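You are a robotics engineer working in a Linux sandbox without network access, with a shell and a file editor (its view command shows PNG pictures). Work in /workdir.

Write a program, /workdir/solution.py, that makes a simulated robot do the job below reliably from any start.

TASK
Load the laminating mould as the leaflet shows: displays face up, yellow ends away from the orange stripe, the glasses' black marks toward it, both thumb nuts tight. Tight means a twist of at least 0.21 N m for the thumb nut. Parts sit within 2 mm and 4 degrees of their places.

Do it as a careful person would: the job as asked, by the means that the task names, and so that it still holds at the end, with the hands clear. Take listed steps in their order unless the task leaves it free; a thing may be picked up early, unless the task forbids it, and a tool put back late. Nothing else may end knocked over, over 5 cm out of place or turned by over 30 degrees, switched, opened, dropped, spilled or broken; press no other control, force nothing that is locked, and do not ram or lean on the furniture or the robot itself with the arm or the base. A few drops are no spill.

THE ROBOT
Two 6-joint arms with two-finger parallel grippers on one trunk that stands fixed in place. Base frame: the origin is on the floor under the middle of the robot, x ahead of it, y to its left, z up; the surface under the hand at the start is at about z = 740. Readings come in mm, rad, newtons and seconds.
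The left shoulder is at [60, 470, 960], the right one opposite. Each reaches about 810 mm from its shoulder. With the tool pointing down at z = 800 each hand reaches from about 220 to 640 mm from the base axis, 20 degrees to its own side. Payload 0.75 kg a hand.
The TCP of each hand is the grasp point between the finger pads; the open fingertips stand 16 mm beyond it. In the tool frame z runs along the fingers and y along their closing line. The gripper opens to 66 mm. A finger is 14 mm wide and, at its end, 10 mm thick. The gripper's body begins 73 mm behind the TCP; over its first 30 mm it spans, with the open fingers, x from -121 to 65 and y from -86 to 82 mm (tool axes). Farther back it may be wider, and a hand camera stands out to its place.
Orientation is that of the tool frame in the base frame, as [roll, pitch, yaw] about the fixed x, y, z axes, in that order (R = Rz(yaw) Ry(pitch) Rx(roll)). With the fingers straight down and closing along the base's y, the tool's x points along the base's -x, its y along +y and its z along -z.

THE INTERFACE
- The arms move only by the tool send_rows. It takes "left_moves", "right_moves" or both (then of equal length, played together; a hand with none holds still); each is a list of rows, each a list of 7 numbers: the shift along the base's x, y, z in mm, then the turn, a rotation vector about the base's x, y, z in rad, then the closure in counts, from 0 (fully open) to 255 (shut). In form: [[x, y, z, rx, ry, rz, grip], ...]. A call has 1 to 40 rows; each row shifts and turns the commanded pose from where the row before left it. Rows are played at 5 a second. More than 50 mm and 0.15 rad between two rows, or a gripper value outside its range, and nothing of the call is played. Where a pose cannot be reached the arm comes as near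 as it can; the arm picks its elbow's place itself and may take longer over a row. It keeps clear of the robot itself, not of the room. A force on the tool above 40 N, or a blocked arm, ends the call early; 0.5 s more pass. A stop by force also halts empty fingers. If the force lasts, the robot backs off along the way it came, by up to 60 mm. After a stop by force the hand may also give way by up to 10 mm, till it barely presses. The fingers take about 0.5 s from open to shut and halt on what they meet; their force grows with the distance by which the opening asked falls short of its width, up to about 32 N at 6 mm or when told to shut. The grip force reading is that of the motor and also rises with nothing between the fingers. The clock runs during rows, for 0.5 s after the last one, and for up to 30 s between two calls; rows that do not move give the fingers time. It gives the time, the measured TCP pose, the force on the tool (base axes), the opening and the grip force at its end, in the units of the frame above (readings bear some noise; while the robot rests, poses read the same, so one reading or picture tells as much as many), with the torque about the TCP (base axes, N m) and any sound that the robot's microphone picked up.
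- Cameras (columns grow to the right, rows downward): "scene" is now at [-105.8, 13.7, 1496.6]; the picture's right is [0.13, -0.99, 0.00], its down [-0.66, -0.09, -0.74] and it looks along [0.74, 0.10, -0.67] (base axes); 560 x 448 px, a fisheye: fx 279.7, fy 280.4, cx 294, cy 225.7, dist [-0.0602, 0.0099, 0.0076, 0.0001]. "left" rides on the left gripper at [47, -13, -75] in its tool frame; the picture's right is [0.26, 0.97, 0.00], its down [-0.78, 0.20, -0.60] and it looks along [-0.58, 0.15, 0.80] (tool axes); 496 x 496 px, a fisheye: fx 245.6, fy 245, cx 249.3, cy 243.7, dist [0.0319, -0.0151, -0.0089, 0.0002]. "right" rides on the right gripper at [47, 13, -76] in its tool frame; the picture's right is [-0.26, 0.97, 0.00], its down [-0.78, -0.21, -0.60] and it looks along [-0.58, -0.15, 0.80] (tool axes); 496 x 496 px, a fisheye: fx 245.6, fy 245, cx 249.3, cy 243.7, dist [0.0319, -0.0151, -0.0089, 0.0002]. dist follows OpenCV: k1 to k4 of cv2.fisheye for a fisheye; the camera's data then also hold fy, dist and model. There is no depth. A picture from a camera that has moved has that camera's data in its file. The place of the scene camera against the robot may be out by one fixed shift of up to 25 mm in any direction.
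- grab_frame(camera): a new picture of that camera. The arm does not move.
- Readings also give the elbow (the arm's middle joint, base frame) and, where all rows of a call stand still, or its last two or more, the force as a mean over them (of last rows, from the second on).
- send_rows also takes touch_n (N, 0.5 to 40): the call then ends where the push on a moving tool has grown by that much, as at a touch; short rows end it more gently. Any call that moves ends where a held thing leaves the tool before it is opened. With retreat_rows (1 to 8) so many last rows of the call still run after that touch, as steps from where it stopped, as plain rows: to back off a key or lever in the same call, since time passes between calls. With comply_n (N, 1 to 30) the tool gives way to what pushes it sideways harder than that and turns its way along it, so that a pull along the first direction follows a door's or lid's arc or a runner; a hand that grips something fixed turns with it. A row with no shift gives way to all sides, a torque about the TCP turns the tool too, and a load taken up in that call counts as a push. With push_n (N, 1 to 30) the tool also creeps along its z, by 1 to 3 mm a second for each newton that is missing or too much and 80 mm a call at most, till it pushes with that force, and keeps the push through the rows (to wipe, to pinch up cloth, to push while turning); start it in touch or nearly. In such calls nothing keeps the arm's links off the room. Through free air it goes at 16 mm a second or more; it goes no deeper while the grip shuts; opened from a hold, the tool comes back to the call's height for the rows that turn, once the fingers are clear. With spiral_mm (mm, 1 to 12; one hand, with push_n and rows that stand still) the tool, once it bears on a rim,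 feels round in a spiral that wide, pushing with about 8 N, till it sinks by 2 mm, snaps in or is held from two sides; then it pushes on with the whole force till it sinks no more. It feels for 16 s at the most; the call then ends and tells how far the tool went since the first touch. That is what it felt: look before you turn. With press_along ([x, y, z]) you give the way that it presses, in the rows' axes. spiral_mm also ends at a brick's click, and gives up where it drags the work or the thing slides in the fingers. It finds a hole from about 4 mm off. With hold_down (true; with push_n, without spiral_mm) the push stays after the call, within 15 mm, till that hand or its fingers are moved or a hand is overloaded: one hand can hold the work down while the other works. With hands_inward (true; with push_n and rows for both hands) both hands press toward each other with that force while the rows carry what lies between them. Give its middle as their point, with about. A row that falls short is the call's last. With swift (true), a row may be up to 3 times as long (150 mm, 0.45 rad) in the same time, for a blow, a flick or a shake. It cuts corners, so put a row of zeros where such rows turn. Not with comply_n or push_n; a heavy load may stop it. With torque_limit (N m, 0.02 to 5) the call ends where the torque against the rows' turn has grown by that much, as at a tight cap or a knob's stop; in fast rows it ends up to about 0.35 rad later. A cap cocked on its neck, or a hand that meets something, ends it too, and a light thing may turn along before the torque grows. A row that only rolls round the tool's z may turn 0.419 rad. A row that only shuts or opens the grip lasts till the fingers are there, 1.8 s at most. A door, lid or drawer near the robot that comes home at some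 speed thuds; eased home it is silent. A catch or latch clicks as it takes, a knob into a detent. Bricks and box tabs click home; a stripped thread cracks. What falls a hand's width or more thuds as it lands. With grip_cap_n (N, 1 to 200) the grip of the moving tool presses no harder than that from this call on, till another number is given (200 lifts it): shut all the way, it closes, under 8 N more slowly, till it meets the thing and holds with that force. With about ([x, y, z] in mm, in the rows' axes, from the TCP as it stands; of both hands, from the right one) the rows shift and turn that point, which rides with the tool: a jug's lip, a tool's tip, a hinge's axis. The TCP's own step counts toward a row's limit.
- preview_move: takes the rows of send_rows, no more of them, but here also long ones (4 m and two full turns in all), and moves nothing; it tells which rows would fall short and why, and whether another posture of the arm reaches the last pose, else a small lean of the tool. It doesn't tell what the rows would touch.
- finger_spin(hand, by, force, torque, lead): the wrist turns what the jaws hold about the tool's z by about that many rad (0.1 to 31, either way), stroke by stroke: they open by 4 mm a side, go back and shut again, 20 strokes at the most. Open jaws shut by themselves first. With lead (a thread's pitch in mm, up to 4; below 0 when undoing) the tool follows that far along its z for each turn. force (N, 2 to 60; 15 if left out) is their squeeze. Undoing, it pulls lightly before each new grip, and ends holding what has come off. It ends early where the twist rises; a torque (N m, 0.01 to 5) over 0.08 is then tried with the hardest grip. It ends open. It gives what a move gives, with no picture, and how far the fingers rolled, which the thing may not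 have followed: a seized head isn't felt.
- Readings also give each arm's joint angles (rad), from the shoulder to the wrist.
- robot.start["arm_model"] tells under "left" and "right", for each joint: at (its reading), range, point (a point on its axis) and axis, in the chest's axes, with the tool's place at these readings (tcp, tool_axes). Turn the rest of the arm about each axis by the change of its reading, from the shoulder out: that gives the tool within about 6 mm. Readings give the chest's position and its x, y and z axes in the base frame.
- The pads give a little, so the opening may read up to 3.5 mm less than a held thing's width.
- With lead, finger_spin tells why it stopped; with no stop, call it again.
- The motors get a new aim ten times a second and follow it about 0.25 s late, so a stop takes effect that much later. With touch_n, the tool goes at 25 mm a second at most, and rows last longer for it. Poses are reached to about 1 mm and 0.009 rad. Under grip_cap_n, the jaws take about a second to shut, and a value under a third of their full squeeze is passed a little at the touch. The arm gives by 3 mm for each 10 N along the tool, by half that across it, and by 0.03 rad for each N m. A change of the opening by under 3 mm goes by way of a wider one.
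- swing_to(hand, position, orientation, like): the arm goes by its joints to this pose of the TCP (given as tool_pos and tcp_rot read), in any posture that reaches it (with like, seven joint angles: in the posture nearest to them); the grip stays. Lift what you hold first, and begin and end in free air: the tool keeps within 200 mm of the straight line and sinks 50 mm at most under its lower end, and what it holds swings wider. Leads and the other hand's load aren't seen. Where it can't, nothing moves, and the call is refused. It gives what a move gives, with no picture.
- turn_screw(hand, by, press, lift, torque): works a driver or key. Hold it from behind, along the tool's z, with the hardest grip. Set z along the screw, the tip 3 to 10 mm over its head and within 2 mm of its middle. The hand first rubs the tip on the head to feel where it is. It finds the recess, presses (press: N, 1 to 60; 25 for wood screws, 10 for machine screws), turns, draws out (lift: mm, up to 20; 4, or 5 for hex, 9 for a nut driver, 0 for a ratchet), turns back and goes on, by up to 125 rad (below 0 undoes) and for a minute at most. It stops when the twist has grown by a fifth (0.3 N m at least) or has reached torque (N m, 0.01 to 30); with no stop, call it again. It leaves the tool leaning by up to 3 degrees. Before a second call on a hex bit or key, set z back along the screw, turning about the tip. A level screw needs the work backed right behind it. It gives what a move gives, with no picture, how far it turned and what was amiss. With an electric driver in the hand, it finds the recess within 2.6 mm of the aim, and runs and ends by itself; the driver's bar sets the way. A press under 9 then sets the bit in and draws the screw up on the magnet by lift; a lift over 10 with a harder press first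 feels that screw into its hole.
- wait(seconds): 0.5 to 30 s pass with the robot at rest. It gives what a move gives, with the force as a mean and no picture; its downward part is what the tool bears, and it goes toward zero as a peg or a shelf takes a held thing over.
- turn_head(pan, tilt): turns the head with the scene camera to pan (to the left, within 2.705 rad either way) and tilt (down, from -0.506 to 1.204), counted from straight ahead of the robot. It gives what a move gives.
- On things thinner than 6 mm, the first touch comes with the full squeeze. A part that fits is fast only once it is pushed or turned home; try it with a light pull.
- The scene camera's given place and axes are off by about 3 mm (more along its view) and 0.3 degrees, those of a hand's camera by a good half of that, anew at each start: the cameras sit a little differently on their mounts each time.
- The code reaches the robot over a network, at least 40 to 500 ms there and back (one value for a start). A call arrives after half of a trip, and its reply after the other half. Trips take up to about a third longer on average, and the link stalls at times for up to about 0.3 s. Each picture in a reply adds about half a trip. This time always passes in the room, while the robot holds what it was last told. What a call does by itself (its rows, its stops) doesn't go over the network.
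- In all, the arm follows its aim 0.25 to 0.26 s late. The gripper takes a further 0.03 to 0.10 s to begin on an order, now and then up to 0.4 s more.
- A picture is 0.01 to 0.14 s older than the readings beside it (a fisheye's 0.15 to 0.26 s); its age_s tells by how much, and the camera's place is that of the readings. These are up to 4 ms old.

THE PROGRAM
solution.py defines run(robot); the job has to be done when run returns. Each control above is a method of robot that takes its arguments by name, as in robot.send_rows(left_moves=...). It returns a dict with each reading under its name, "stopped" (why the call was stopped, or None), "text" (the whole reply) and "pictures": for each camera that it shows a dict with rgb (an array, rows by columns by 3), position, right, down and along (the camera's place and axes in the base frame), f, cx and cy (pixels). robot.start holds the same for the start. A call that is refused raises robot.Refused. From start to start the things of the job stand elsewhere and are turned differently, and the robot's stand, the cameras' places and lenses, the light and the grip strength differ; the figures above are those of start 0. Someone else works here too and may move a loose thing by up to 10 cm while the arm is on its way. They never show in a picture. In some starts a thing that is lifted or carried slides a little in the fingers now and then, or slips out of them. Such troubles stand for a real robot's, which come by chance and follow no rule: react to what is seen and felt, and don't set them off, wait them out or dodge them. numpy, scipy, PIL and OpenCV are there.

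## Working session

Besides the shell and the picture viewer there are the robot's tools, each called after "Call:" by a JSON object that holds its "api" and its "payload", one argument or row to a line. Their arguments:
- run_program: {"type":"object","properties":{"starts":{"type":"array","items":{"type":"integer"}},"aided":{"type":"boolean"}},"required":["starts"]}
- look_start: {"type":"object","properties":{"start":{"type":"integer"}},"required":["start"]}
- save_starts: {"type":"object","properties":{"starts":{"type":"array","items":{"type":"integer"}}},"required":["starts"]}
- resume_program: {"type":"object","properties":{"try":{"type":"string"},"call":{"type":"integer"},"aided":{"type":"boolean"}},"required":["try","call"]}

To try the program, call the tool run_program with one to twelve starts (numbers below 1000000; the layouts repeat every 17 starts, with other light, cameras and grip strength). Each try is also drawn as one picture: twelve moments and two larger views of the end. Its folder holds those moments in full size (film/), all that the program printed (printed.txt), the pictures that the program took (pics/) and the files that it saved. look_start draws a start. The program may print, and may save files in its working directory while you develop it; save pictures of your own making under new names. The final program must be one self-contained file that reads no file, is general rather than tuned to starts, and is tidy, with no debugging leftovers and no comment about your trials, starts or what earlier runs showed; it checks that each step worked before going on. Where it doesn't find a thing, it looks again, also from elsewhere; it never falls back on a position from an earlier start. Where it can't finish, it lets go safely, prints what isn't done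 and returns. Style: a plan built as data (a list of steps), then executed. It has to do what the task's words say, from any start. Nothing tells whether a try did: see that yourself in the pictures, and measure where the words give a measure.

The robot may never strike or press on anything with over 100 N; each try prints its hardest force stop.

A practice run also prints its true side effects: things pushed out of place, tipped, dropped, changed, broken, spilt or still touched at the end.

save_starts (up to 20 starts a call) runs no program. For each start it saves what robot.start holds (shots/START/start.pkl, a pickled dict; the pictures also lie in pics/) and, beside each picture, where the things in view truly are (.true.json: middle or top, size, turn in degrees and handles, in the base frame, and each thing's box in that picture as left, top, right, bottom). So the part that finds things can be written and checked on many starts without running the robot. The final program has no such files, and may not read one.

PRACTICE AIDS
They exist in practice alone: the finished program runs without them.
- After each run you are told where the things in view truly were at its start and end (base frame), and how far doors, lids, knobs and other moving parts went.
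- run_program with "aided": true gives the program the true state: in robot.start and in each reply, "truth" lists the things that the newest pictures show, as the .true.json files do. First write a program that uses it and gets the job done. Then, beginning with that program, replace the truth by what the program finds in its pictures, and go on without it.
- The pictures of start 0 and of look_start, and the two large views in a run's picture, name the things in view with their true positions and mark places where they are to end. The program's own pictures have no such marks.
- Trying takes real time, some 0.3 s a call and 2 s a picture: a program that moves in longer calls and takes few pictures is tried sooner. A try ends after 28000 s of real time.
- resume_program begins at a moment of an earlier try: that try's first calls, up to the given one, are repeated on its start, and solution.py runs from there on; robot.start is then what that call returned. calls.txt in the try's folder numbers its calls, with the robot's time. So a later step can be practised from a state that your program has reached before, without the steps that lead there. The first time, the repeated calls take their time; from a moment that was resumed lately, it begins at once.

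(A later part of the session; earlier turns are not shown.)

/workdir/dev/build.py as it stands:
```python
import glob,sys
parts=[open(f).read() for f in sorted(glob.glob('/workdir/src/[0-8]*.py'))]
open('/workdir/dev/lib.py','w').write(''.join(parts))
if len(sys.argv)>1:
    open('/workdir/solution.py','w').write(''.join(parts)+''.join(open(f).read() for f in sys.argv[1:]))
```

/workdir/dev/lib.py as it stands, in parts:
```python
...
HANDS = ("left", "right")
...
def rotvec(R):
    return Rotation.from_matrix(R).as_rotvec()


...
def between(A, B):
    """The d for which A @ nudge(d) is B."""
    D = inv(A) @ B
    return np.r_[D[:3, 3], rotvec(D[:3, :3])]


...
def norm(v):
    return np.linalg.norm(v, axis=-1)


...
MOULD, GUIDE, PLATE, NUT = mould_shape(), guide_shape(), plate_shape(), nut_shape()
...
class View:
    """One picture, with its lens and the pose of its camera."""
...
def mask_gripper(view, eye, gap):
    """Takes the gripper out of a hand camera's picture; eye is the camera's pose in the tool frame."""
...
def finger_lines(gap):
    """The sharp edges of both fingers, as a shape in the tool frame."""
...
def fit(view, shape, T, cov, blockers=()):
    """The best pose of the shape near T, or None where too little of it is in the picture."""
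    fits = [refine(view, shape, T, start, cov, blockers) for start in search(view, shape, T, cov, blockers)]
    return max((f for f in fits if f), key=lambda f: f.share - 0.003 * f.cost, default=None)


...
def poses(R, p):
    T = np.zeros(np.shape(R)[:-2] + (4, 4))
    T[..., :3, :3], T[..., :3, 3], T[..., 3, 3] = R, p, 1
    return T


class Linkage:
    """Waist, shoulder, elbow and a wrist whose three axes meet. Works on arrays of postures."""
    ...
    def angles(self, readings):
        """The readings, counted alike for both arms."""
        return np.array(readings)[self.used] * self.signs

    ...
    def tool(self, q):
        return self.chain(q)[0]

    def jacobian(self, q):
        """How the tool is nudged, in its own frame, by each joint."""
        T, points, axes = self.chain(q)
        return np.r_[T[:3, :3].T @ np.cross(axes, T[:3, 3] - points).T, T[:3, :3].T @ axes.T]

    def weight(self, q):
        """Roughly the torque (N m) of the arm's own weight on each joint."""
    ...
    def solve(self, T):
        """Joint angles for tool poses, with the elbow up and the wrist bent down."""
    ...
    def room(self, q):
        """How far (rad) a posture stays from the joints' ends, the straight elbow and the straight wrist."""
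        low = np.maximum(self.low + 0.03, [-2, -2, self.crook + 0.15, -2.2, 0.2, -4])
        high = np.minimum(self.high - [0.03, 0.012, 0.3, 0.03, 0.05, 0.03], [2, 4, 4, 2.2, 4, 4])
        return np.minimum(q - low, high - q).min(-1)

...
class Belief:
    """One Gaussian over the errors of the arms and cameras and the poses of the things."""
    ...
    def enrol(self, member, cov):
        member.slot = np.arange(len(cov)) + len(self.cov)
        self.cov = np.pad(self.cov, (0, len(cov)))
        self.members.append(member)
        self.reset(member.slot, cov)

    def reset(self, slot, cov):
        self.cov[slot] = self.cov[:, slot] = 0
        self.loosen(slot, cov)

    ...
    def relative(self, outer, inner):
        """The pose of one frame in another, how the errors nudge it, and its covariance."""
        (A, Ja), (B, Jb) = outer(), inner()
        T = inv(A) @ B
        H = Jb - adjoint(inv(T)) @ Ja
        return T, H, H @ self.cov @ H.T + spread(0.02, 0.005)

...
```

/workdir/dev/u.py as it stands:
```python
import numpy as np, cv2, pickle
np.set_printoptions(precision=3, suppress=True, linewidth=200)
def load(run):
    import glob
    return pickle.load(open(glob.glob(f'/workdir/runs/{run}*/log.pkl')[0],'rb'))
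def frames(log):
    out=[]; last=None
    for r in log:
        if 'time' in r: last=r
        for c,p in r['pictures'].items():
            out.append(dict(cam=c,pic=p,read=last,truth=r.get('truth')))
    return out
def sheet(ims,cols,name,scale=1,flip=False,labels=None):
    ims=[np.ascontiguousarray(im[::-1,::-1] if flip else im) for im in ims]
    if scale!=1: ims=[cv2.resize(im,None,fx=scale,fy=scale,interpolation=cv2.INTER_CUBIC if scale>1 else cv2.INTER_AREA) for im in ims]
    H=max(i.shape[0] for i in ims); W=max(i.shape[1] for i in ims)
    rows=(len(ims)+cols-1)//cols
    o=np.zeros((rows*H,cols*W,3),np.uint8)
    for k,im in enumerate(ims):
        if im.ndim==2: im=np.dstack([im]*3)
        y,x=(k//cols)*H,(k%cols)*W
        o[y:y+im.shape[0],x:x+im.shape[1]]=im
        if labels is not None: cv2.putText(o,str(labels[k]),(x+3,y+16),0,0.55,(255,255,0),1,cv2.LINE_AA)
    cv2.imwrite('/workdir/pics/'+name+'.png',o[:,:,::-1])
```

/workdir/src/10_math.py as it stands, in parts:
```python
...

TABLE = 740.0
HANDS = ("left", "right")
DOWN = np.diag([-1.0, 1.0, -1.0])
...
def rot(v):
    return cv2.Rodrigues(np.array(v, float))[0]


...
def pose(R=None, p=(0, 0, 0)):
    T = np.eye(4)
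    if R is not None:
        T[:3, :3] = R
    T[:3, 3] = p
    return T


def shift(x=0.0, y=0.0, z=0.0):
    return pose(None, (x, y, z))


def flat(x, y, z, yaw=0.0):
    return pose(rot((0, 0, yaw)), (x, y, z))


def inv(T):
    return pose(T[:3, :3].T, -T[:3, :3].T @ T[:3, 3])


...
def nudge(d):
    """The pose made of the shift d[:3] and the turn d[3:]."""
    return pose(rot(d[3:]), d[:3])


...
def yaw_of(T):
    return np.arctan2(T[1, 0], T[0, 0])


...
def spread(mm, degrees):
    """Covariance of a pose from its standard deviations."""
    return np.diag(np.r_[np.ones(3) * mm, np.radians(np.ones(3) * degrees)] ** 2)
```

```bash
cd /workdir/dev; cat > t8.py <<'E'
from u import *
from lib import *
for run,h in ((1,'left'),(4,'right')):
    L=pickle.load(open(f'/workdir/runs/006_start{run}/log.pkl','rb')); st=L[0]
    K=Linkage(st['arm_model'][h],np.array([0,0,960.])); last=K.angles(st[h+'_joint angles']); t=0; n=0; A=K.tool(last)
    for r in L[1:]:
        if r['cmd'][0]==h:
            q=K.angles(r[h+'_joint angles']); C=r['cmd'][1]; T=K.tool(q); n+=1
            rows=int(max(norm(C[:3,3]-A[:3,3])/4,abs(K.solve(C)-K.solve(A)).max()/.01,norm(between(A,C)[3:])/.01))+2; A=C
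            if n<48 and r['tag']!='wait': print('%5s %5.1f'%(r['tag'],r['time']-t-(rows*.2+.5)*(r['tag']=='small')),(T[:3,3]-C[:3,3]).round(1),(rotvec(T[:3,:3]@C[:3,:3].T)*1000).round(0),np.round((q-last)*1000).astype(int),q.round(2))
            last=q
        t=r['time']
E
python t8.py
```

```text
 park   2.4 [ 2.1 -2.5  3.4] [-10.   2.   2.] [-601 -395  464   10  -87 -599] [-0.18 -0.25  2.03  0.01  1.36 -0.18]
  big   8.0 [ 0.4  5.8 -0.1] [33. 12. -7.] [ 953  765 -622   55   94 2728] [0.77 0.52 1.41 0.06 1.46 2.55]
small   0.1 [-0.8 -0.5 -5.7] [46. 16. -3.] [-16  -5  19  35 -24 -19] [0.76 0.51 1.43 0.1  1.44 2.53]
small   0.1 [1.8 3.8 0.6] [33. 12.  1.] [ 46  42 -72 -73  61  63] [0.8  0.55 1.35 0.03 1.5  2.59]
small   1.0 [1.1 1.7 4.8] [35.  3. -2.] [ 37  24  35  35  36 -30] [0.84 0.58 1.39 0.06 1.53 2.56]
  big   9.7 [-1.3  4.   1.8] [-4. 26. 10.] [   80    23   -92  -117  -378 -3077] [ 0.92  0.6   1.3  -0.05  1.15 -0.51]
small   0.1 [-7.5 -0.2  2.6] [-1. 28. -6.] [-16  29 -42 -39 -23 -40] [ 0.9   0.63  1.25 -0.09  1.13 -0.56]
small   0.1 [-0.1  3.9 -6.6] [16. 29. -1.] [ 47 -35  70  70  58  77] [ 0.95  0.59  1.32 -0.02  1.19 -0.48]
small   1.1 [1.9 1.2 6.2] [-9. 14. -4.] [-31   6  38  42 -32  35] [ 0.92  0.6   1.36  0.02  1.16 -0.44]
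  big  10.1 [3.  2.7 3.2] [44. 15. -8.] [   2  237 -541  -91  272 3245] [ 0.92  0.84  0.82 -0.07  1.43  2.8 ]
small   0.1 [0.1 0.7 3.6] [ 42.  13. -16.] [-23  26 -38  37  27  40] [ 0.9   0.86  0.78 -0.04  1.46  2.84]
small   0.1 [ 7.1  5.1 -9.4] [58. 24. 11.] [ 45 -33  73 -77 -60 -75] [ 0.94  0.83  0.86 -0.11  1.4   2.77]
small   0.1 [ 1.   0.5 -8.4] [60. 22. -5.] [-15 -33  45  35  28 -37] [ 0.93  0.8   0.9  -0.08  1.42  2.73]
  big   6.0 [ 4.  -0.8  6.4] [11. -3. -1.] [ -460  -726  1175    35  -386 -1869] [ 0.47  0.07  2.08 -0.04  1.04  0.86]
small   1.0 [2.2 0.5 9.9] [  6. -16.   2.] [ 30   7  54  39 -36 -33] [ 0.5   0.08  2.13 -0.    1.    0.83]
small   0.2 [-4.8 -2.2 -0.1] [ 14.  13. -12.] [-47 -37 -68 -72  54  72] [ 0.45  0.04  2.06 -0.08  1.06  0.9 ]
small   0.1 [-1.7  2.4  5.3] [12. -5. -3.] [ 17  14 -40  33  29  40] [ 0.47  0.06  2.02 -0.04  1.09  0.94]
  big   7.4 [-3.4 -3.2  4. ] [-7. 36. -1.] [ -282   487  -672   294   344 -2484] [ 0.19  0.54  1.35  0.25  1.43 -1.54]
small   0.1 [-0.7 -3.8 -2.5] [-16.  40.  -1.] [-33 -13  35 -32  23 -49] [ 0.15  0.53  1.38  0.22  1.45 -1.59]
small   0.2 [-1.4  1.1  2.4] [-12.  30.  -1.] [ 52  42 -70  75 -61  77] [ 0.21  0.57  1.31  0.29  1.39 -1.52]
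small   0.1 [-3.4  2.   1.7] [-10.  30.  -0.] [ 30  23 -26  39 -37  40] [ 0.24  0.6   1.29  0.33  1.36 -1.48]
  big   2.4 [-0.3 -1.6 -0.8] [-16.  44.   3.] [   3 -405  625 -267 -494 -220] [ 0.24  0.19  1.91  0.06  0.86 -1.7 ]
small   0.1 [-5.4 -3.4  3.3] [ -9.  37. -12.] [-19   9 -26  34 -27 -35] [ 0.22  0.2   1.89  0.09  0.83 -1.73]
small   0.2 [0.8 0.4 2. ] [-10.  39.  -7.] [ 45 -42  61 -72  61  62] [ 0.26  0.16  1.95  0.02  0.89 -1.67]
small   0.1 [ 1.8 -0.2  8.4] [-14.  18.  -1.] [ 32   9  46 -44  22  48] [ 0.3   0.17  2.   -0.02  0.92 -1.62]
  big   5.4 [-1.2  3.3  5.2] [-7.  2. -2.] [ 328  166 -229  -52  391 1773] [ 0.62  0.33  1.77 -0.08  1.31  0.15]
small   0.2 [ 1.4 -0.4  1.5] [-5.  5. 14.] [ 29  -9  24 -35  33 -26] [ 0.66  0.32  1.79 -0.11  1.34  0.13]
small   0.1 [-4.6 -2.6  4.7] [ -6.   3. -18.] [-43  42 -63  75 -62  68] [ 0.61  0.36  1.73 -0.04  1.28  0.19]
small   0.1 [1.5 1.7 0. ] [-2. 12.  4.] [ 10  -9  25 -37 -27  40] [ 0.62  0.36  1.75 -0.07  1.25  0.23]
  big   2.4 [-4.9 -3.9  1.6] [  3.   8. -18.] [ -64   35 -119 -179 -413  173] [ 0.56  0.39  1.63 -0.25  0.84  0.41]
small   0.2 [-1.6 -4.3 -4.8] [ 1.  7. -9.] [-32 -12  35  35  24 -28] [ 0.53  0.38  1.67 -0.22  0.86  0.38]
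small   0.1 [-2.4  4.3  0.6] [1. 8. 0.] [ 45  38 -65 -74 -54  70] [ 0.57  0.42  1.6  -0.29  0.8   0.45]
small   0.1 [-0.4  4.   0.2] [-2.  9.  3.] [ 28  35 -47 -36 -30 -42] [ 0.6   0.45  1.56 -0.33  0.77  0.41]
  big   4.2 [ 3.4  0.4 -1.5] [ 33. -10.  -0.] [ 269 -150  237  460  191 1180] [0.87 0.3  1.79 0.13 0.96 1.59]
small   0.2 [-1.1 -2.8  5.9] [ 17. -10.  -7.] [-21   9  46 -30 -27  35] [0.85 0.31 1.84 0.11 0.94 1.62]
 park   4.3 [-0.4  0.1  4.9] [19. 12. -3.] [1246 -500  810  -19 -318 1240] [ 0.2  -0.25  2.02 -0.02  1.38  0.2 ]
  big   8.5 [-1.9 -4.8 -0.4] [-28.  -9.   6.] [-1223   899  -791   -84    58 -2661] [-1.03  0.65  1.23 -0.1   1.44 -2.47]
small   0.4 [-5.3 -2.9 -0.1] [-29. -14.   2.] [ 21  26 -35 -37  26  30] [-1.01  0.68  1.2  -0.14  1.46 -2.44]
small   0.5 [ 0.5 -3.1 -8. ] [-39.   1.  -1.] [-47 -27  52  73 -45 -68] [-1.05  0.65  1.25 -0.06  1.42 -2.51]
small   0.4 [-1.1 -6.7 -0.1] [-32. -11. -10.] [-32  -2 -12  46 -37  28] [-1.09  0.65  1.24 -0.02  1.38 -2.48]
  big   2.9 [-2.3  0.9 -8.3] [-28.  10.  -7.] [ 583 -185  292   42 -260  352] [-0.5   0.46  1.53  0.02  1.12 -2.13]
small   0.6 [ -4.6  -5.9 -11.2] [-39.  20. -15.] [-24 -37 -21 -35  31  37] [-0.52  0.42  1.51 -0.01  1.15 -2.09]
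small   0.4 [-2.4  2.1  5.3] [-17.  -9.   8.] [ 50  35  65  73 -56 -66] [-0.48  0.46  1.58  0.06  1.1  -2.15]
small   0.5 [ -6.4  -5.9 -11.2] [-41.  20.  -4.] [-22  -7 -21 -30 -35 -48] [-0.5   0.45  1.56  0.03  1.06 -2.2 ]
  big   2.8 [-6.7  0.4 -0.1] [-24.   0.   4.] [  48  361 -613  -94  545   88] [-0.45  0.81  0.94 -0.06  1.61 -2.12]
small   0.5 [-0.8 -5.1 -9.7] [-30.   8.   4.] [-19  -2  21 -36  30 -28] [-0.47  0.82  0.96 -0.1   1.64 -2.14]
small   0.5 [-7.6  1.1 -0.8] [-23.   7.  -1.] [ 47  30 -54  73 -61  64] [-0.42  0.84  0.9  -0.03  1.58 -2.08]
small   0.4 [-3.7  2.1  3.3] [-17. -10.  13.] [ 30  26  32  43 -37 -28] [-0.39  0.87  0.93  0.02  1.54 -2.11]
  big   7.5 [ -2.7  -5.3 -14.6] [-11.  41.  -6.] [-398  -91  127 -118 -436 2028] [-0.79  0.78  1.06 -0.1   1.11 -0.08]
small   0.5 [ -3.   -8.1 -21.5] [-16.  49.  -2.] [-24 -29 -19  33 -39  49] [-0.81  0.75  1.04 -0.07  1.07 -0.03]
small   0.4 [-3.7  0.9  4. ] [15.  5.  8.] [ 45  24  70 -66  55 -85] [-0.77  0.77  1.11 -0.13  1.12 -0.12]
small   0.4 [-6.7 -3.  -1.7] [ 4. 23.  2.] [ 33  33 -26 -44  34  38] [-0.74  0.81  1.09 -0.18  1.16 -0.08]
  big   2.5 [-3.7  0.2 -4.2] [ 4. 13.  8.] [ 149 -384  530  -45 -111 -194] [-0.59  0.42  1.62 -0.22  1.04 -0.27]
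small   0.6 [-8.3 -1.3  0.8] [10. 19.  4.] [ 30   9 -25  33 -26 -40] [-0.56  0.43  1.59 -0.19  1.02 -0.31]
small   0.5 [ 0.3 -3.5 -3.9] [  8.  17. -17.] [-47 -38  62 -77  54  72] [-0.6   0.39  1.66 -0.27  1.07 -0.24]
small   0.5 [-2.9  1.4  6.3] [17. -7.  4.] [ 14   3  45 -33  28 -37] [-0.59  0.4   1.7  -0.3   1.1  -0.28]
  big   4.1 [-5.3  0.   1. ] [ 8. -1.  4.] [  173   567 -1068   215   800  -550] [-0.42  0.96  0.63 -0.09  1.9  -0.83]
small   0.6 [ -2.8  -3.9 -13.6] [-8. 20. -9.] [-23   6 -56 -36  35 -44] [-0.44  0.97  0.58 -0.12  1.94 -0.87]
small   0.4 [-3.6  2.1  1.7] [11. -9. -6.] [ 52  31  78  71 -63  72] [-0.39  1.    0.65 -0.05  1.87 -0.8 ]
small   0.4 [-5.4  2.1 -9.6] [ 6. 11.  9.] [ 28  -3  30  42 -26 -28] [-0.36  1.    0.68 -0.01  1.85 -0.83]
  big   3.7 [-2.4 -2.7 -6.4] [-5. 12.  6.] [-173 -529  925  405 -805 -761] [-0.53  0.47  1.61  0.4   1.04 -1.59]
small   0.4 [-7.4 -0.2 -0.1] [-6.  2. 17.] [ 19   9 -26  43  32 -42] [-0.51  0.47  1.59  0.44  1.07 -1.63]
small   0.4 [-3.1 -3.2 -5.2] [-9.  2. -2.] [-52 -40  65 -76 -59  68] [-0.56  0.43  1.66  0.37  1.01 -1.57]
small   0.6 [-4.9 -6.1  1.9] [-6. -8.  6.] [-28   3 -20 -37  24 -33] [-0.59  0.44  1.64  0.33  1.03 -1.6 ]
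  big   2.8 [-3.  -5.8  0.3] [-26. -11.  -1.] [-135   18 -120 -442   61 -384] [-0.73  0.45  1.52 -0.11  1.1  -1.98]
small   0.5 [ -8.5  -2.4 -10.8] [-40.  11.  -2.] [ 19  -9 -34 -43  28  33] [-0.71  0.44  1.48 -0.16  1.13 -1.95]
small   0.3 [ 0.6 -2.   6.6] [ -8. -20.  -7.] [-47  35  64  75 -60 -73] [-0.76  0.48  1.54 -0.08  1.07 -2.03]
small   0.5 [ -8.4  -3.9 -11.4] [-33.  10.  -5.] [ 21  -7 -16  40 -38  35] [-0.74  0.47  1.52 -0.04  1.03 -1.99]
  big   4.3 [-4.5 -0.1 -1. ] [ 7.  8. -6.] [ 161 -281  442  -46 -222 1232] [-0.57  0.19  1.97 -0.09  0.81 -0.76]
small   0.5 [-0.5 -3.3  6.5] [ 16. -14.  -3.] [-19   9  42 -38 -35 -26] [-0.59  0.2   2.01 -0.12  0.77 -0.78]
```

```bash
cd /workdir/dev; cat > t7.py <<'E'
from u import *
from lib import *
from scipy.linalg import block_diag
for run in (1,2,4):
  L=pickle.load(open(f'/workdir/runs/006_start{run}/log.pkl','rb')); st=L[0]
  for h in HANDS:
    K=Linkage(st['arm_model'][h],np.array([0,0,960.])); last=K.angles(st[h+'_joint angles']); rows=[]; t=0
    for r in L[1:]:
        if r['cmd'][0]==h:
            q=K.angles(r[h+'_joint angles']); c=K.solve(r['cmd'][1])
            rows.append((r['tag'],r['cmd'][1],c,q,q-last)); last=q
        t=r['time']
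    A=[];y=[];J=[];I=[]
    for i,(tag,T,c,q,dq) in enumerate(rows):
        if tag=='wait': continue
        w=K.weight(q); H=np.c_[-np.linalg.solve(K.jacobian(c),block_diag(T[:3,:3].T,np.eye(3))),np.diag(w),np.diag(np.sign(dq)),np.diag(np.sign(dq)*abs(w)),np.eye(6)]
        for j in range(6):
            if abs(dq[j])>0.008: A.append(H[j]); y.append((c-q)[j]); J.append(j); I.append(i)
    A=np.array(A);y=np.array(y);J=np.array(J);I=np.array(I)
    for name,sd in (('nolf',np.r_[[6]*3,[.02]*3,[.01]*6,[.02]*6,[1e-9]*6,[1e-9]*6]),('all',np.r_[[6]*3,[.02]*3,[.01]*6,[.02]*6,[.003]*6,[.01]*6])):
        x=np.linalg.solve(A.T@A/0.002**2+np.diag(sd**-2),A.T@y/0.002**2); e=y-A@x
        print(run,h,name,'rms',(np.array([e[J==j].std() for j in range(6)])*1000).round(1),'off',x[:3].round(1),(x[3:6]*1000).round(),'sag',(x[6:12]*1000).round(1),'band',(x[12:18]*1000).round(1),(x[18:24]*1000).round(1),(x[24:]*1000).round(1))
    if run==1 and h=='left':
        for i in sorted(set(I))[:36]:
            o=np.full(6,np.nan); o[J[I==i]]=e[I==i]*1000; print(rows[i][0],o.round(),np.round(rows[i][4]*1000))
E
python t7.py
```

```text
1 left nolf rms [4.2 4.  8.5 2.2 6.1 5.2] off [ 3.3 -2.5 10.7] [  8. -21.   2.] sag [  0.   -2.5  -4.1  -9.8 -18.1  -0. ] band [ 5.4 11.4  7.7  2.3  1.6  4.9] [ 0.  0. -0.  0.  0.  0.] [ 0. -0. -0. -0.  0.  0.]
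1 left all rms [4.2 3.9 8.4 2.1 6.1 5. ] off [ 3.1 -2.5 11.7] [  8. -21.   1.] sag [  0.   -1.8   0.4  -8.7 -15.6  -0. ] band [ 5.4  5.8 19.7  2.2  1.2  4.9] [ 0.   0.9 -3.8  1.9  4.9  0. ] [  0.3  -6.3 -14.6  -0.3   2.8   0.4]
park [ 5.  2. -5. -0.  5.  0.] [-601. -395.  464.   10.  -87. -599.]
big [  3.   5. -20.  -2.  16.   8.] [ 953.  765. -622.   55.   94. 2728.]
small [  1.  nan -13.   0.  14.  -3.] [-16.  -5.  19.  35. -24. -19.]
small [ 3. -1. -7.  0. 10. -1.] [ 46.  42. -72. -73.  61.  63.]
small [ -4.   2. -13.   1.   0.  -1.] [ 37.  24.  35.  35.  36. -30.]
big [-3.  5. -7. -2.  3. -7.] [   80.    23.   -92.  -117.  -378. -3077.]
small [-6.  7. -7. -1. -3. -5.] [-16.  29. -42. -39. -23. -40.]
small [-4.  4. -8.  0. -7. -7.] [ 47. -35.  70.  70.  58.  77.]
small [ 8. nan -2. -3. -4. -0.] [-31.   6.  38.  42. -32.  35.]
big [ nan  -5.  18.   2. -14.  11.] [   2.  237. -541.  -91.  272. 3245.]
small [ 4.  0. 10.  0. -8. 10.] [-23.  26. -38.  37.  27.  40.]
small [  8.  -7.  15.   2. -12.  11.] [ 45. -33.  73. -77. -60. -75.]
small [  4.  -6.  14.   1. -15.  11.] [-15. -33.  45.  35.  28. -37.]
big [11.  0. 13. -1. -8.  9.] [ -460.  -726.  1175.    35.  -386. -1869.]
small [-1. nan  1.  2. -4.  3.] [ 30.   7.  54.  39. -36. -33.]
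small [-2.  3.  3. -2. -1. -1.] [-47. -37. -68. -72.  54.  72.]
small [ 0.  1.  2. -1. -0.  1.] [ 17.  14. -40.  33.  29.  40.]
big [-2.  0.  5.  4. -9. -5.] [ -282.   487.  -672.   294.   344. -2484.]
small [ 1.  4. -5.  1. -1.  4.] [-33. -13.  35. -32.  23. -49.]
small [-2. -1.  2.  0.  2. -2.] [ 52.  42. -70.  75. -61.  77.]
small [ -2.   7. -12.   1.   8.  -1.] [ 30.  23. -26.  39. -37.  40.]
big [nan -0. -1. -4.  4.  1.] [   3. -405.  625. -267. -494. -220.]
small [-2.  3. -3.  2.  4. -1.] [-19.   9. -26.  34. -27. -35.]
small [ 1.  4.  1.  1. -3.  3.] [ 45. -42.  61. -72.  61.  62.]
small [-2.  1. -3.  6.  4. -6.] [ 32.   9.  46. -44.  22.  48.]
big [ 0.  2. -0.  3.  0.  1.] [ 328.  166. -229.  -52.  391. 1773.]
small [-2.  2. -1. -1. -2. -6.] [ 29.  -9.  24. -35.  33. -26.]
small [-6. -0.  3. -3.  2.  1.] [-43.  42. -63.  75. -62.  68.]
small [ 3. -0. -1. -2. -0. -0.] [ 10.  -9.  25. -37. -27.  40.]
big [-5. -2.  5. -0. -2. -0.] [ -64.   35. -119. -179. -413.  173.]
small [-3.  1. -5.  0.  8. -2.] [-32. -12.  35.  35.  24. -28.]
small [ 1.  2. -5. -1.  4. -4.] [ 45.  38. -65. -74. -54.  70.]
small [ 2. -2.  2. -2.  4.  4.] [ 28.  35. -47. -36. -30. -42.]
big [-4. -1.  2.  4.  4. -3.] [ 269. -150.  237.  460.  191. 1180.]
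small [-1. -4. -2. -3.  5. -0.] [-21.   9.  46. -30. -27.  35.]
small [-2.  1.  1.  3.  5. -7.] [ 49. -39. -72.  69.  55. -63.]
1 right nolf rms [2.6 3.8 8.7 3.2 7.6 3.6] off [ 0.8 -1.  13. ] [-24. -11.   1.] sag [  0.   -3.3  -2.3 -13.1  -3.2  -0. ] band [ 6.1 12.   5.5  2.   0.6  6.2] [ 0.  0. -0.  0.  0. -0.] [ 0.  0.  0. -0.  0.  0.]
1 right all rms [2.5 3.1 8.  3.3 7.4 3.7] off [ 0.7 -1.  15.3] [-24. -10.   1.] sag [  0.   -3.5 -16.7  -8.4   1.3  -0. ] band [6.1 1.8 1.5 1.9 0.2 5.9] [ 0.   1.6  1.2  1.   4.8 -0. ] [ 0.3 -2.8 41.6 -1.2  7.3  0.3]
2 left nolf rms [ 4.6 12.5 19.8  5.9 12.8  6.2] off [ 4.8 -3.2 10.9] [ 15. -16.   1.] sag [  0.   -1.8  -6.  -21.5 -22.8   0. ] band [3.3 8.2 5.4 1.2 1.6 4.8] [ 0. -0. -0. -0. -0.  0.] [-0.  0. -0.  0.  0.  0.]
2 left all rms [ 4.6 12.1 19.6  5.8 12.4  5.8] off [ 5.9 -2.   8.1] [ 15. -16.  -2.] sag [  0.   -4.5   5.6 -23.2 -31.    0. ] band [ 3.4 23.5 13.2  1.3  2.7  4.9] [  0.   -2.3  -2.4  -0.6 -14.4   0. ] [ -5.8  22.4 -31.9  -0.1  -8.2  -0.4]
2 right nolf rms [3.2 5.  7.7 2.9 7.5 5.2] off [-0.7  1.9 14.3] [-19. -19.  -0.] sag [  0.   -4.1  -1.1 -11.1  -7.7   0. ] band [ 5.8 12.3  5.9  2.1  0.9  5.6] [0. 0. 0. 0. 0. 0.] [-0.  0. -0. -0.  0. -0.]
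2 right all rms [3.1 4.7 7.5 2.7 7.3 4.9] off [-1.1  2.4 16.4] [-19. -18.  -1.] sag [ 0.  -3.9 -2.5 -3.9 -3.7 -0. ] band [ 5.8  4.2 -9.1  1.8  0.5  5.3] [0.  1.3 5.  3.7 4.3 0. ] [-2.3 -4.4  0.9  0.2  7.5 -0.3]
4 left nolf rms [ 4.2  6.2 11.5  2.4  7.4  5.1] off [ 3.4 -3.1  9.9] [ 17. -12.  -0.] sag [  0.   -1.4  -6.6  -8.2 -14.8  -0. ] band [4.  9.2 5.2 2.6 0.9 6.6] [ 0. -0. -0. -0. -0.  0.] [-0.  0.  0.  0.  0. -0.]
4 left all rms [ 4.3  5.8 11.3  2.3  7.4  5.1] off [ 3.9 -2.4  9.2] [ 17. -12.  -2.] sag [  0.   -3.   -6.2  -7.8 -17.5  -0. ] band [ 4.1 11.8 22.7  2.7  1.3  6.6] [ 0.  -0.3 -5.7 -0.2 -3.5  0. ] [-3.4 11.4 -0.2  0.2 -1.7 -0.4]
4 right nolf rms [3.5 4.  9.  4.  8.4 4.6] off [-1.9  0.2 13.1] [-27. -11.   0.] sag [ 0.  -4.3 -0.5 -9.9 -1.3  0. ] band [ 5.5 12.8  8.8  2.5  0.7  5.2] [ 0.  0.  0. -0.  0. -0.] [-0. -0.  0. -0. -0.  0.]
4 right all rms [3.5 3.8 8.6 4.1 8.3 4.7] off [-2.3  1.  13.3] [-27. -11.  -1.] sag [ 0.  -3.3 -8.4 -9.3 -1.2  0. ] band [ 5.5  4.4 -4.3  2.4  0.2  5. ] [ 0.   1.2  4.1 -0.7  4.8 -0. ] [-3.3 -6.9 23.4 -1.3  0.8 -0.3]
```

```bash
cd /workdir/dev; cat > t9.py <<'E'
from u import *
from lib import *
from scipy.linalg import block_diag
for run in (1,3,4):
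  L=pickle.load(open(f'/workdir/runs/006_start{run}/log.pkl','rb')); st=L[0]
  calls=[float(l.split()[1]) for l in open(f'/workdir/runs/006_start{run}/calls.txt')]
  for h in HANDS:
    K=Linkage(st['arm_model'][h],np.array([0,0,960.])); last=K.angles(st[h+'_joint angles']); rows=[]; t=0; A=K.tool(last); cq=last
    for r in L[1:]:
        if r['cmd'][0]==h:
            q=K.angles(r[h+'_joint angles']); C=r['cmd'][1]; c=K.solve(C); step=4 if r['tag']=='small' else 30
            n=int(max(norm(C[:3,3]-A[:3,3])/step,abs(c-cq).max()/(step/400),norm(between(A,C)[3:])/(step/400)))+1+(r['tag']=='small')
            ex=r['time']-t-n*.2-.5*((n+39)//40)
            if r['tag']=='wait': ex=(r['time']-t-0.9); ex-=1.4*(ex>1.35)
            rows.append((r['tag'],C,c,q,q-last,ex,(n+39)//40)); last=q; A=C; cq=c
        t=r['time']
    base=np.median([r[5] for r in rows]); long=[r[5]-base*r[6]>0.6 for r in rows]
    print(run,h,'base %.2f'%base,' '.join('%d%s:%.1f'%(i,r[0][0],r[5]-base*r[6]) for i,r in enumerate(rows) if r[5]-base*r[6]>0.35))
    seg=np.cumsum(long); ns=seg[-1]+1
    A=[];y=[];J=[];I=[]
    for i,(tag,T,c,q,dq,ex,_) in enumerate(rows):
        if tag=='wait' or long[i]: continue
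        w=K.weight(q); G=-np.linalg.solve(K.jacobian(c),block_diag(T[:3,:3].T,np.eye(3))); H=np.c_[np.diag(w),np.diag(np.sign(dq)),np.hstack([G*(s<=seg[i]) for s in range(ns)])]
        for j in range(6):
            if abs(dq[j])>0.012: A.append(H[j]); y.append((c-q)[j]); J.append(j); I.append(i)
    A=np.array(A);y=np.array(y);J=np.array(J);I=np.array(I)
    sd=np.r_[[.01]*6,[.02]*6,([8]*3+[.02]*3)*ns]
    x=np.linalg.solve(A.T@A/0.002**2+np.diag(sd**-2),A.T@y/0.002**2); e=y-A@x
    print('   rms',(np.array([e[J==j].std() for j in range(6)])*1000).round(1),'sag',(x[:6]*1000).round(1),'band',(x[6:12]*1000).round(1))
    if run==1 or h=='right':
      X=x[12:].reshape(-1,6); O=np.cumsum(X,0)
      for i,(tag,T,c,q,dq,ex,_) in enumerate(rows):
        if long[i]: print('    ',i,tag,'jump',(X[seg[i]]*[1,1,1,1e3,1e3,1e3]).round(1),'err after vs my aim',(K.tool(q)[:3,3]-T[:3,3]).round(1),'vs start cmd',(K.tool(q)[:3,3]-T[:3,3]-O[0,:3]).round(1),'off',O[seg[i],:3].round(1))
E
python t9.py
```

```text
1 left base 0.10 6s:0.9 11s:1.0 20s:0.9 73s:0.9
   rms [1.9 3.7 5.9 2.1 3.5 3.1] sag [ 0.  -2.4 -4.  -9.7 -4.1 -0. ] band [ 6.1 11.2  7.4  2.5  1.6  5.6]
     6 small jump [-2.7 -1.   3.3  2.1 -1.5  0.3] err after vs my aim [1.1 1.7 4.8] vs start cmd [-1.6  3.1 -3.2] off [-0.  -2.5 11.3]
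     11 small jump [ 6.7  1.2  1.9 -2.3 -3.5  5.6] err after vs my aim [1.9 1.2 6.2] vs start cmd [-0.8  2.7 -1.8] off [ 6.6 -1.2 13.2]
     20 small jump [-3.6 -1.8 -3.   0.1  1.8 -4.9] err after vs my aim [2.2 0.5 9.9] vs start cmd [-0.5  1.9  1.9] off [ 3.  -3.  10.2]
     73 small jump [ 2.7  2.6  1.4  0.2 -2.5  0.3] err after vs my aim [ 2.5 -1.1  7.9] vs start cmd [-0.2  0.4 -0.1] off [ 5.6 -0.4 11.6]
1 right base 0.10 27s:1.0 62s:0.8
   rms [1.7 3.2 3.7 2.8 2.7 3. ] sag [  0.   -3.4  -1.9 -12.9  -4.2  -0. ] band [ 6.1 12.5  6.2  1.9  1.8  6.6]
     27 small jump [ 2.2  0.2  4.4 -2.6 -1.6 -1.1] err after vs my aim [-5.  -1.   6.1] vs start cmd [-4.2 -0.1 -3.9] off [ 1.5 -0.7 14.4]
     62 small jump [ 0.4 -1.1  0.8  0.3  0.5 -0.9] err after vs my aim [-1.  -0.5 10. ] vs start cmd [-0.3  0.4  0. ] off [ 1.9 -1.8 15.1]
3 left base 0.20 32s:0.9 46s:0.8 48s:0.9
   rms [1.7 3.3 6.2 2.5 3.7 2.6] sag [  0.   -3.2  -2.8 -19.6 -14.6  -0. ] band [ 3.6 11.2  6.6  1.2  1.7  5.8]
3 right base 0.20 42s:0.9 54s:0.8 59s:0.8
   rms [1.8 2.7 3.  2.1 3.2 3.2] sag [  0.   -3.2  -2.6 -14.3 -11.1  -0. ] band [ 4.3 12.2  6.5  2.4  2.1  4.9]
     42 small jump [-1.   2.4  4.  -0.6  1.6  1. ] err after vs my aim [-3.3 -3.   5. ] vs start cmd [-3.4 -2.8 -4.9] off [-0.9  2.2 13.9]
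     54 small jump [ 1.3 -0.7  1.7 -0.8  1.6  3. ] err after vs my aim [-1.2  0.8  9.3] vs start cmd [-1.3  1.  -0.6] off [ 0.4  1.5 15.6]
     59 small jump [-0.9  0.4 -0.1 -2.6 -3.1 -3.9] err after vs my aim [-0.2 -0.3  9.5] vs start cmd [-0.3 -0.1 -0.4] off [-0.5  1.9 15.5]
4 left base 0.50 6s:0.8 20s:0.6 48s:0.8 70s:0.8
   rms [2.3 4.6 9.  2.4 5.6 3.6] sag [  0.   -2.5  -3.5 -18.9 -10.6   0. ] band [4.6 8.9 3.8 2.2 1.1 6.6]
4 right base 0.40 1b:0.4 54s:1.0 62s:0.9
   rms [1.8 3.8 4.  3.1 3.6 3.2] sag [  0.   -3.1  -2.6 -10.9 -13.5   0. ] band [ 5.5 13.1  8.9  2.3  1.7  5.2]
     54 small jump [ 0.4  2.6  5.4 -3.3  4.1  2.7] err after vs my aim [-5.1 -1.   5.4] vs start cmd [-3.9 -1.2 -4.2] off [-0.8  2.8 15. ]
     62 small jump [ 2.6 -2.4 -0.1 -0.6 -3.5 -2. ] err after vs my aim [-1.7  0.9 10.1] vs start cmd [-0.5  0.7  0.5] off [ 1.9  0.4 14.9]
```

```bash
cd /workdir
cat > src/50_arm.py <<'E'

# ---------------------------------------------------------------- driving an arm

class Servo:
    """Learns how far the command has to lead the joints, for their sag and their friction."""

    def __init__(self, linkage, q):
        self.linkage = linkage
        self.sag = -np.array([0, 3.2, 3.0, 12.0, 10.0, 0]) / 1000
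        self.band = np.array([5.5, 11.5, 6.5, 2.2, 1.7, 5.5]) / 1000
        self.aim = self.command(q, 0)
        self.cov = np.diag(np.r_[np.zeros(6), 0.3 * self.sag, 0.25 * self.band] ** 2)
        self.doubt(4.0)

    def doubt(self, mm):
        self.cov[:6, :6] += spread(mm, mm / 7)

    def command(self, q, ways):
        """The pose to ask for, so that the joints get to q, each moving its way (-1, 0 or 1)."""
        c = np.clip(q + self.sag * self.linkage.weight(q) + self.band * ways, self.linkage.low, self.linkage.high - 0.004)
        return self.linkage.tool(c)

    def learn(self, aim, q, ways):
        """Compares the joints with the command that led them there."""
        weight, c = self.linkage.weight(q), self.linkage.solve(aim)
        axes = np.eye(6)
        axes[:3, :3] = aim[:3, :3].T
        H = np.c_[-np.linalg.solve(self.linkage.jacobian(c), axes), np.diag(weight), np.diag(ways)]
        miss = c - q - self.sag * weight - self.band * ways
        noise = np.diag(np.where(ways == 0, self.band + 0.001, 0.0015) ** 2)
        if miss @ np.linalg.solve(H @ self.cov @ H.T + noise, miss) > 20:
            self.doubt(3.0)
        gain = self.cov @ H.T @ np.linalg.inv(H @ self.cov @ H.T + noise)
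        self.cov -= gain @ H @ self.cov
        d = gain @ miss
        self.aim = pose(self.aim[:3, :3] @ rot(d[3:6]), self.aim[:3, 3] + d[:3])
        self.sag, self.band = self.sag + d[6:12], np.maximum(self.band + d[12:], 0.001)


class Arm:
    """One arm with its hand and camera. Poses are true ones, postures are readings."""

    PLAY = np.diag((np.array([0.8, 0.8, 1.0, 1.5, 1.5, 1.5]) / 1000) ** 2)

    def __init__(self, robot, hand, belief):
        self.robot, self.hand, self.belief = robot, hand, belief
        start = robot.start
        self.linkage = Linkage(start["arm_model"][hand], np.round(np.array(start["chest position"]), -1))
        self.read(start)
        self.servo = Servo(self.linkage, self.q)
        self.grip, self.load = 0, None
        self.eye = inv(self.linkage.tool(self.q)) @ View(start["pictures"][hand]).T
        # The errors: each joint's offset, its play just now, its give under the arm's weight; the camera's mount.
        self.error = np.zeros((3, 6))
        deviations = np.r_[[0.02, 0.02, 0.02, 0.04, 0.04, 0.04], np.zeros(6), [0, 0.001, 0.001, 0.01, 0.01, 0], [1.8, 1.8, 2.5], [0.005] * 3]
        belief.enrol(self, np.diag(deviations ** 2))
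        belief.reset(self.slot[6:12], self.PLAY)

    def correct(self, d):
        self.error += d[:18].reshape(3, 6)
        self.eye = self.eye @ nudge(d[18:])

    def read(self, reply):
        self.q = self.linkage.angles(reply[self.hand + "_joint angles"])
        self.gap = reply[self.hand + "_finger_gap"]
        self.reply = reply

    def bias(self, q):
        return self.error[0] + self.error[2] * self.linkage.weight(q)

    def pose_at(self, q):
        return self.linkage.tool(q + self.bias(q))

    def solve(self, T):
        q = self.linkage.solve(T)
        return q - self.bias(q)

    def frame(self):
        q = self.q + self.bias(self.q) + self.error[1]
        J, joints = np.zeros((6, len(self.belief.cov))), self.linkage.jacobian(q)
        J[:, self.slot[:18]] = np.c_[joints, joints, joints * self.linkage.weight(q)]
        return self.linkage.tool(q), J

    def camera(self):
        return self.belief.step(self.frame(), self.eye, self.slot[18:])

    @property
    def T(self):
        return self.frame()[0]

    def picture(self):
        view = View(self.robot.grab_frame(camera=self.hand)["pictures"][self.hand])
        mask_gripper(view, self.eye, self.gap)
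        return view

    def send(self, aims, grips, **options):
        """Plays commanded poses. Tells whether all of them were played."""
        rows = []
        for aim, grip in zip(aims, grips):
            step = np.r_[aim[:3, 3] - self.servo.aim[:3, 3], rotvec(aim[:3, :3] @ self.servo.aim[:3, :3].T)]
            parts = int(max(norm(step[:3]) / 49, norm(step[3:]) / 0.148)) + 1
            rows += [[*(step / parts).tolist(), int(grip)]] * parts
            self.servo.aim, self.grip = aim, grip
        for first in range(0, len(rows), 40):
            self.take(self.robot.send_rows(**{self.hand + "_moves": rows[first:first + 40]}, **options))
            if self.reply["stopped"] or "out of reach" in self.reply["text"]:
                self.lose_aim()
                return False
        return True

    def take(self, reply):
        before = self.q
        self.read(reply)
        moved = np.flatnonzero(np.abs(self.q - before) > 0.002)
        self.error[1, moved] = 0
        self.belief.reset(self.slot[6 + moved], self.PLAY[np.ix_(moved, moved)])
        self.servo.doubt(min(1.5, 0.2 + 3 * np.abs(self.q - before).max()))

    def lose_aim(self):
        self.servo.aim = self.linkage.tool(self.q)
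        self.servo.doubt(6.0)

    def follow(self, path, pace, free=True):
        """Moves through the postures, at pace mm a row at the most and gently at both ends."""
        path = np.vstack([self.q, path])
        tools = self.linkage.tool(path)
        steps = np.maximum(norm(np.diff(tools[:, :3, 3], axis=0)), 330 * norm(np.diff(tools[:, :3, :3], axis=0)).max(1))
        run = np.r_[0, np.cumsum(steps + 1e-6)]
        marks, stride = [0.0], 0.0
        while marks[-1] < run[-1]:
            stride = min(pace, 2.2 * stride + 6, 0.6 * (run[-1] - marks[-1]) + 1.5)
            marks.append(marks[-1] + stride)
        path = np.array([np.interp(marks, run, joint) for joint in path.T]).T
        recent = path[1:] - path[np.maximum(np.arange(len(path) - 1) - 2, 0)]
        ahead = path[np.minimum(np.arange(1, len(path)) + 2, len(path) - 1)] - path[:-1]
        ways = np.where(np.abs(ahead) > 0.004, np.sign(ahead), np.sign(recent) * (np.abs(recent) > 0.0012))
        aims = list(self.servo.command(path[1:], ways))
        lead = aims[-1]
        aims += [lead, self.servo.command(path[-1], 0)] if free else [lead]
        before = self.q
        played = self.send(aims, [self.grip] * len(aims))
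        if played and free:
            self.servo.learn(lead, self.q, ways[-1] * (np.abs(self.q - before) > 0.001))
        return played

    def line(self, T):
        """Postures along the straight way to a pose."""
        start = self.pose_at(self.q)
        d = between(start, T)
        count = int(max(norm(d[:3]) / 5, norm(d[3:]) / 0.03)) + 1
        return self.solve(np.array([start @ nudge(d * (k + 1) / count) for k in range(count)]))

    def settle(self, T, within=0.8, tries=3):
        """Brings the tool to a pose close by. Gives how far off it stays (mm, a turn counted at 60 mm)."""
        for attempt in range(tries + 1):
            d = between(self.T, T)
            off = np.hypot(norm(d[:3]), 60 * norm(d[3:]))
            if off < within or attempt == tries:
                return off
            self.follow(self.line(T) - self.error[1], 12)

    def jaws(self, gap, rows=2, **options):
        grip = round(255 * (1 - np.clip(gap / OPEN, 0, 1)))
        self.send([self.servo.aim] * rows, [grip] * rows, **options)
E
sed -i 's/^TABLE = 740.0/TABLE, OPEN = 740.0, 66.0/' src/10_math.py
cat > dev/rec.py <<'E'

import pickle as _pickle, time as _time, traceback as _tb
class _Rec:
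    def __init__(s,robot): s.robot=robot; s.start=robot.start; s.Refused=robot.Refused; s.log=[('start',{},robot.start)]
    def __getattr__(s,name):
        def call(**kw):
            r=getattr(s.robot,name)(**kw); s.log.append((name,kw,r)); return r
        return call
_run=run
_notes=open('notes.txt','w')
REC=None
def note(*a):
    _notes.write('[%d] '%(len(REC.log)-1)+' '.join(np.array2string(x,precision=2,suppress_small=True,max_line_width=200) if isinstance(x,np.ndarray) else '%.2f'%x if isinstance(x,float) else str(x) for x in a)+'\n'); _notes.flush()
def run(robot):
    global REC
    REC=_Rec(robot)
    try: _run(REC)
    except Exception: print(_tb.format_exc()[-900:])
    finally: _pickle.dump(REC.log,open('log.pkl','wb'))
E
cat > dev/e2.py <<'E'

class Obj:
    def __init__(s,b,T,cov,shape): s.T=T; s.b=b; s.shape=shape; b.enrol(s,cov)
    def correct(s,d): s.T=s.T@nudge(d)
    def frame(s): return s.b.step(s.b.base(),s.T,s.slot)
def truth(reply,name): return [t for t in reply['truth'] if t['name']==name]
def observe(b,arm,o,v):
    T,H,cov=b.relative(arm.camera,o.frame); f=fit(v,o.shape,T,cov)
    if f: note('fit',arm.hand,'share',f.share,'sup',f.support,'cost',f.cost,between(T,f.T)*[1,1,1,57,57,57])
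    if f and f.share>0.45 and f.support>200: b.learn(arm.camera,o.frame,f.T,f.info)
def eye_fit(b,arm,v):
    T,H,cov=b.relative(arm.camera,arm.frame); f=fit(v,finger_lines(arm.gap),T,cov)
    b.learn(arm.camera,arm.frame,f.T,np.linalg.solve(np.eye(6)+f.info@spread(0.3,0.3),f.info))
def goq(arm,q):
    arm.follow(arm.q+(q-arm.q)*np.linspace(0,1,30)[1:,None],45)
def P(x,y,z,yaw=0,pit=0,roll=0): return pose(rot([0,0,yaw])@rot([0,pit,0])@rot([roll,0,0])@DOWN,[x,y,z])
def setup(robot):
    b=Belief(); arms=[Arm(robot,h,b) for h in HANDS]
    t=truth(robot.start,'laminating mould')[0]
    m=Obj(b,flat(*t['centre'][:2],TABLE,np.radians(t['yaw'])),spread([8,8,0.1],[0.03,0.03,2]),MOULD)
    for a in arms:
        eye_fit(b,a,View(robot.start['pictures'][a.hand])); a.sg=np.sign(a.linkage.shoulder[1]); a.home=a.solve(P(270,a.sg*600,1020,a.sg*0.5)); goq(a,a.home)
    return b,arms,m
def calibrate(b,a,m):
    c=m.T[:3,3]; az=np.arctan2(*(c-a.linkage.shoulder)[1::-1]); u=np.array([np.cos(az),np.sin(az),0])
    d=min(norm((c-a.linkage.shoulder)[:2]),560)
    for back,z,spin,pit,roll in ((20,930,0,0,0),(30,880,1.4,0,0.3),(70,880,2.7,-0.4,0),(30,870,-1.4,0,-0.3),(20,850,-2.7,-0.2,0.3),(20,850,0,0.3,0)):
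        p=a.linkage.shoulder+u*(d-back); T=P(p[0],p[1],z,az,pit,roll)@flat(0,0,0,spin); q=a.solve(T)
        if a.linkage.room(q)<0: note('skip'); continue
        goq(a,q); note('arrive',between(T,a.T)*[1,1,1,57,57,57]); observe(b,a,m,a.picture())
    note(a.error[0]*1000,a.error[2]*1000)
def run(robot):
    b,arms,m=setup(robot)
    robot.grab_frame(camera='scene')
    for a in arms:
        calibrate(b,a,m)
        T=P(420,a.sg*200,880); goq(a,a.solve(T))
        for d in ((0,0,-25),(1.5,0,0),(0,-1.5,0),(0,0,25),(-3,2,1)):
            T=shift(*d)@T; a.follow(a.line(T),12); e=between(T,a.T); n=len(REC.log); note('step',e*[1,1,1,57,57,57],'settled',a.settle(T),len(REC.log)-n)
        for r,az,z,spin,pit in ((560,0.1,930,2.8,-0.35),(600,-0.25,930,2.8,-0.45),(640,-0.55,930,-2.8,-0.55),(660,-0.8,930,2.8,-0.55),(480,-0.1,940,0,0),(540,-0.4,940,0,0),(560,-0.7,920,0,0),(400,-0.5,940,1.5,0)):
            az*=a.sg; T=P(60+r*np.cos(az),a.sg*470+r*np.sin(az),z,az,pit)@flat(0,0,0,spin*a.sg); q=a.solve(T)
            if a.linkage.room(q)<0: note('skip',q); continue
            if abs(q[5]-a.q[5])>3: goq(a,a.solve(P(400,a.sg*300,980)))
            goq(a,q); v=a.picture(); observe(b,a,m,v); REC.log[-1][2]['cam']=a.camera()[0]; REC.log[-1][2]['eye']=a.eye; REC.log[-1][2]['gap']=a.gap
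        note(a.error[0]*1000,a.error[2]*1000,a.servo.sag*1000,a.servo.band*1000,m.T[:3,3],np.degrees(yaw_of(m.T)))
        goq(a,a.home)
E
python dev/build.py dev/e2.py dev/rec.py
```

```text
(no output)
```

Call:
{"api": "run_program", "payload": {
  "starts": [1,5],
  "aided": true
}}

```text
start 1: the program ran to its end; ended at 235 s after 97 calls; force stops 0; side effects: none; picture: runs/007_start1/film.png
truly, at the start (base frame, mm): laminating mould middle [376.0, 135.0, 766.0], turned -90.0 degrees; end guide middle [367.0, -129.0, 751.0], turned 163.0 degrees; end guide middle [309.0, -55.0, 751.0], turned -164.0 degrees; end guide middle [606.0, -86.0, 751.0], turned -44.0 degrees; end guide middle [524.0, -125.0, 751.0], turned -67.0 degrees; silicone pad middle [537.0, 432.0, 753.0], turned 161.0 degrees; silicone pad middle [587.0, 86.0, 752.0], turned 63.0 degrees; bare display middle [661.0, 383.0, 741.0], turned -176.0 degrees; bare display middle [533.0, 211.0, 754.0], turned -27.0 degrees; cover glass middle [634.0, 354.0, 749.0], turned -68.0 degrees; cover glass middle [551.0, 183.0, 752.0], turned 81.0 degrees; press plate middle [381.0, 405.0, 759.0], turned -82.0 degrees; thumb nut middle [627.0, -163.0, 748.0], turned 90.0 degrees; thumb nut middle [431.0, -72.0, 748.0], turned -176.0 degrees; sheet rest middle [563.0, 250.0, 745.0], turned -90.0 degrees; battery cell middle [345.0, -305.0, 743.0], turned -84.0 degrees
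truly, at the end (base frame, mm): laminating mould middle [376.0, 135.0, 766.0], turned -90.0 degrees; end guide middle [367.0, -129.0, 751.0], turned 163.0 degrees; end guide middle [309.0, -55.0, 751.0], turned -164.0 degrees; end guide middle [606.0, -86.0, 751.0], turned -44.0 degrees; end guide middle [524.0, -125.0, 751.0], turned -67.0 degrees; silicone pad middle [537.0, 432.0, 753.0], turned 161.0 degrees; silicone pad middle [587.0, 86.0, 752.0], turned 63.0 degrees; bare display middle [661.0, 383.0, 741.0], turned -176.0 degrees; bare display middle [533.0, 211.0, 754.0], turned -27.0 degrees; cover glass middle [634.0, 354.0, 749.0], turned -68.0 degrees; cover glass middle [551.0, 183.0, 752.0], turned 81.0 degrees; press plate middle [381.0, 405.0, 759.0], turned -82.0 degrees; thumb nut middle [627.0, -163.0, 748.0], turned 90.0 degrees; thumb nut middle [431.0, -72.0, 748.0], turned -176.0 degrees; battery cell middle [345.0, -370.0, 743.0], turned -90.0 degrees; earpiece middle [425.0, -370.0, 743.0], turned -96.0 degrees

start 5: the program ran to its end; ended at 217 s after 91 calls; force stops 0; side effects: none; picture: runs/007_start5/film.png
truly, at the start (base frame, mm): laminating mould middle [374.0, -105.0, 766.0], turned -99.0 degrees; end guide middle [332.0, -345.0, 751.0], turned -169.0 degrees; end guide middle [322.0, -416.0, 751.0], turned -3.0 degrees; end guide middle [465.0, -419.0, 751.0], turned 93.0 degrees; end guide middle [492.0, -323.0, 751.0], turned 149.0 degrees; silicone pad middle [595.0, 248.0, 752.0], turned -83.0 degrees; silicone pad middle [605.0, 161.0, 752.0], turned -95.0 degrees; bare display middle [605.0, -216.0, 752.0], turned 79.0 degrees; bare display middle [562.0, -97.0, 754.0], turned -178.0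 degrees; cover glass middle [625.0, -155.0, 755.0], turned 35.0 degrees; cover glass middle [627.0, -115.0, 752.0], turned 55.0 degrees; press plate middle [423.0, 167.0, 759.0], turned -94.0 degrees; thumb nut middle [316.0, -285.0, 748.0], turned 136.0 degrees; thumb nut middle [620.0, -320.0, 748.0], turned -135.0 degrees; battery cell middle [345.0, -505.0, 743.0], turned -84.0 degrees; main board middle [435.0, -505.0, 743.0], turned -90.0 degrees
truly, at the end (base frame, mm): laminating mould middle [374.0, -105.0, 766.0], turned -99.0 degrees; end guide middle [332.0, -345.0, 751.0], turned -169.0 degrees; end guide middle [322.0, -416.0, 751.0], turned -3.0 degrees; end guide middle [465.0, -419.0, 751.0], turned 93.0 degrees; end guide middle [492.0, -323.0, 751.0], turned 149.0 degrees; silicone pad middle [595.0, 248.0, 752.0], turned -83.0 degrees; silicone pad middle [605.0, 161.0, 752.0], turned -95.0 degrees; bare display middle [605.0, -216.0, 752.0], turned 79.0 degrees; bare display middle [562.0, -97.0, 754.0], turned -178.0 degrees; cover glass middle [625.0, -155.0, 755.0], turned 35.0 degrees; cover glass middle [627.0, -115.0, 752.0], turned 55.0 degrees; press plate middle [423.0, 167.0, 759.0], turned -94.0 degrees; thumb nut middle [316.0, -285.0, 748.0], turned 136.0 degrees; battery cell middle [345.0, -570.0, 743.0], turned -90.0 degrees; battery cell middle [345.0, -505.0, 743.0], turned -84.0 degrees; earpiece middle [425.0, -570.0, 743.0], turned -96.0 degrees
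```

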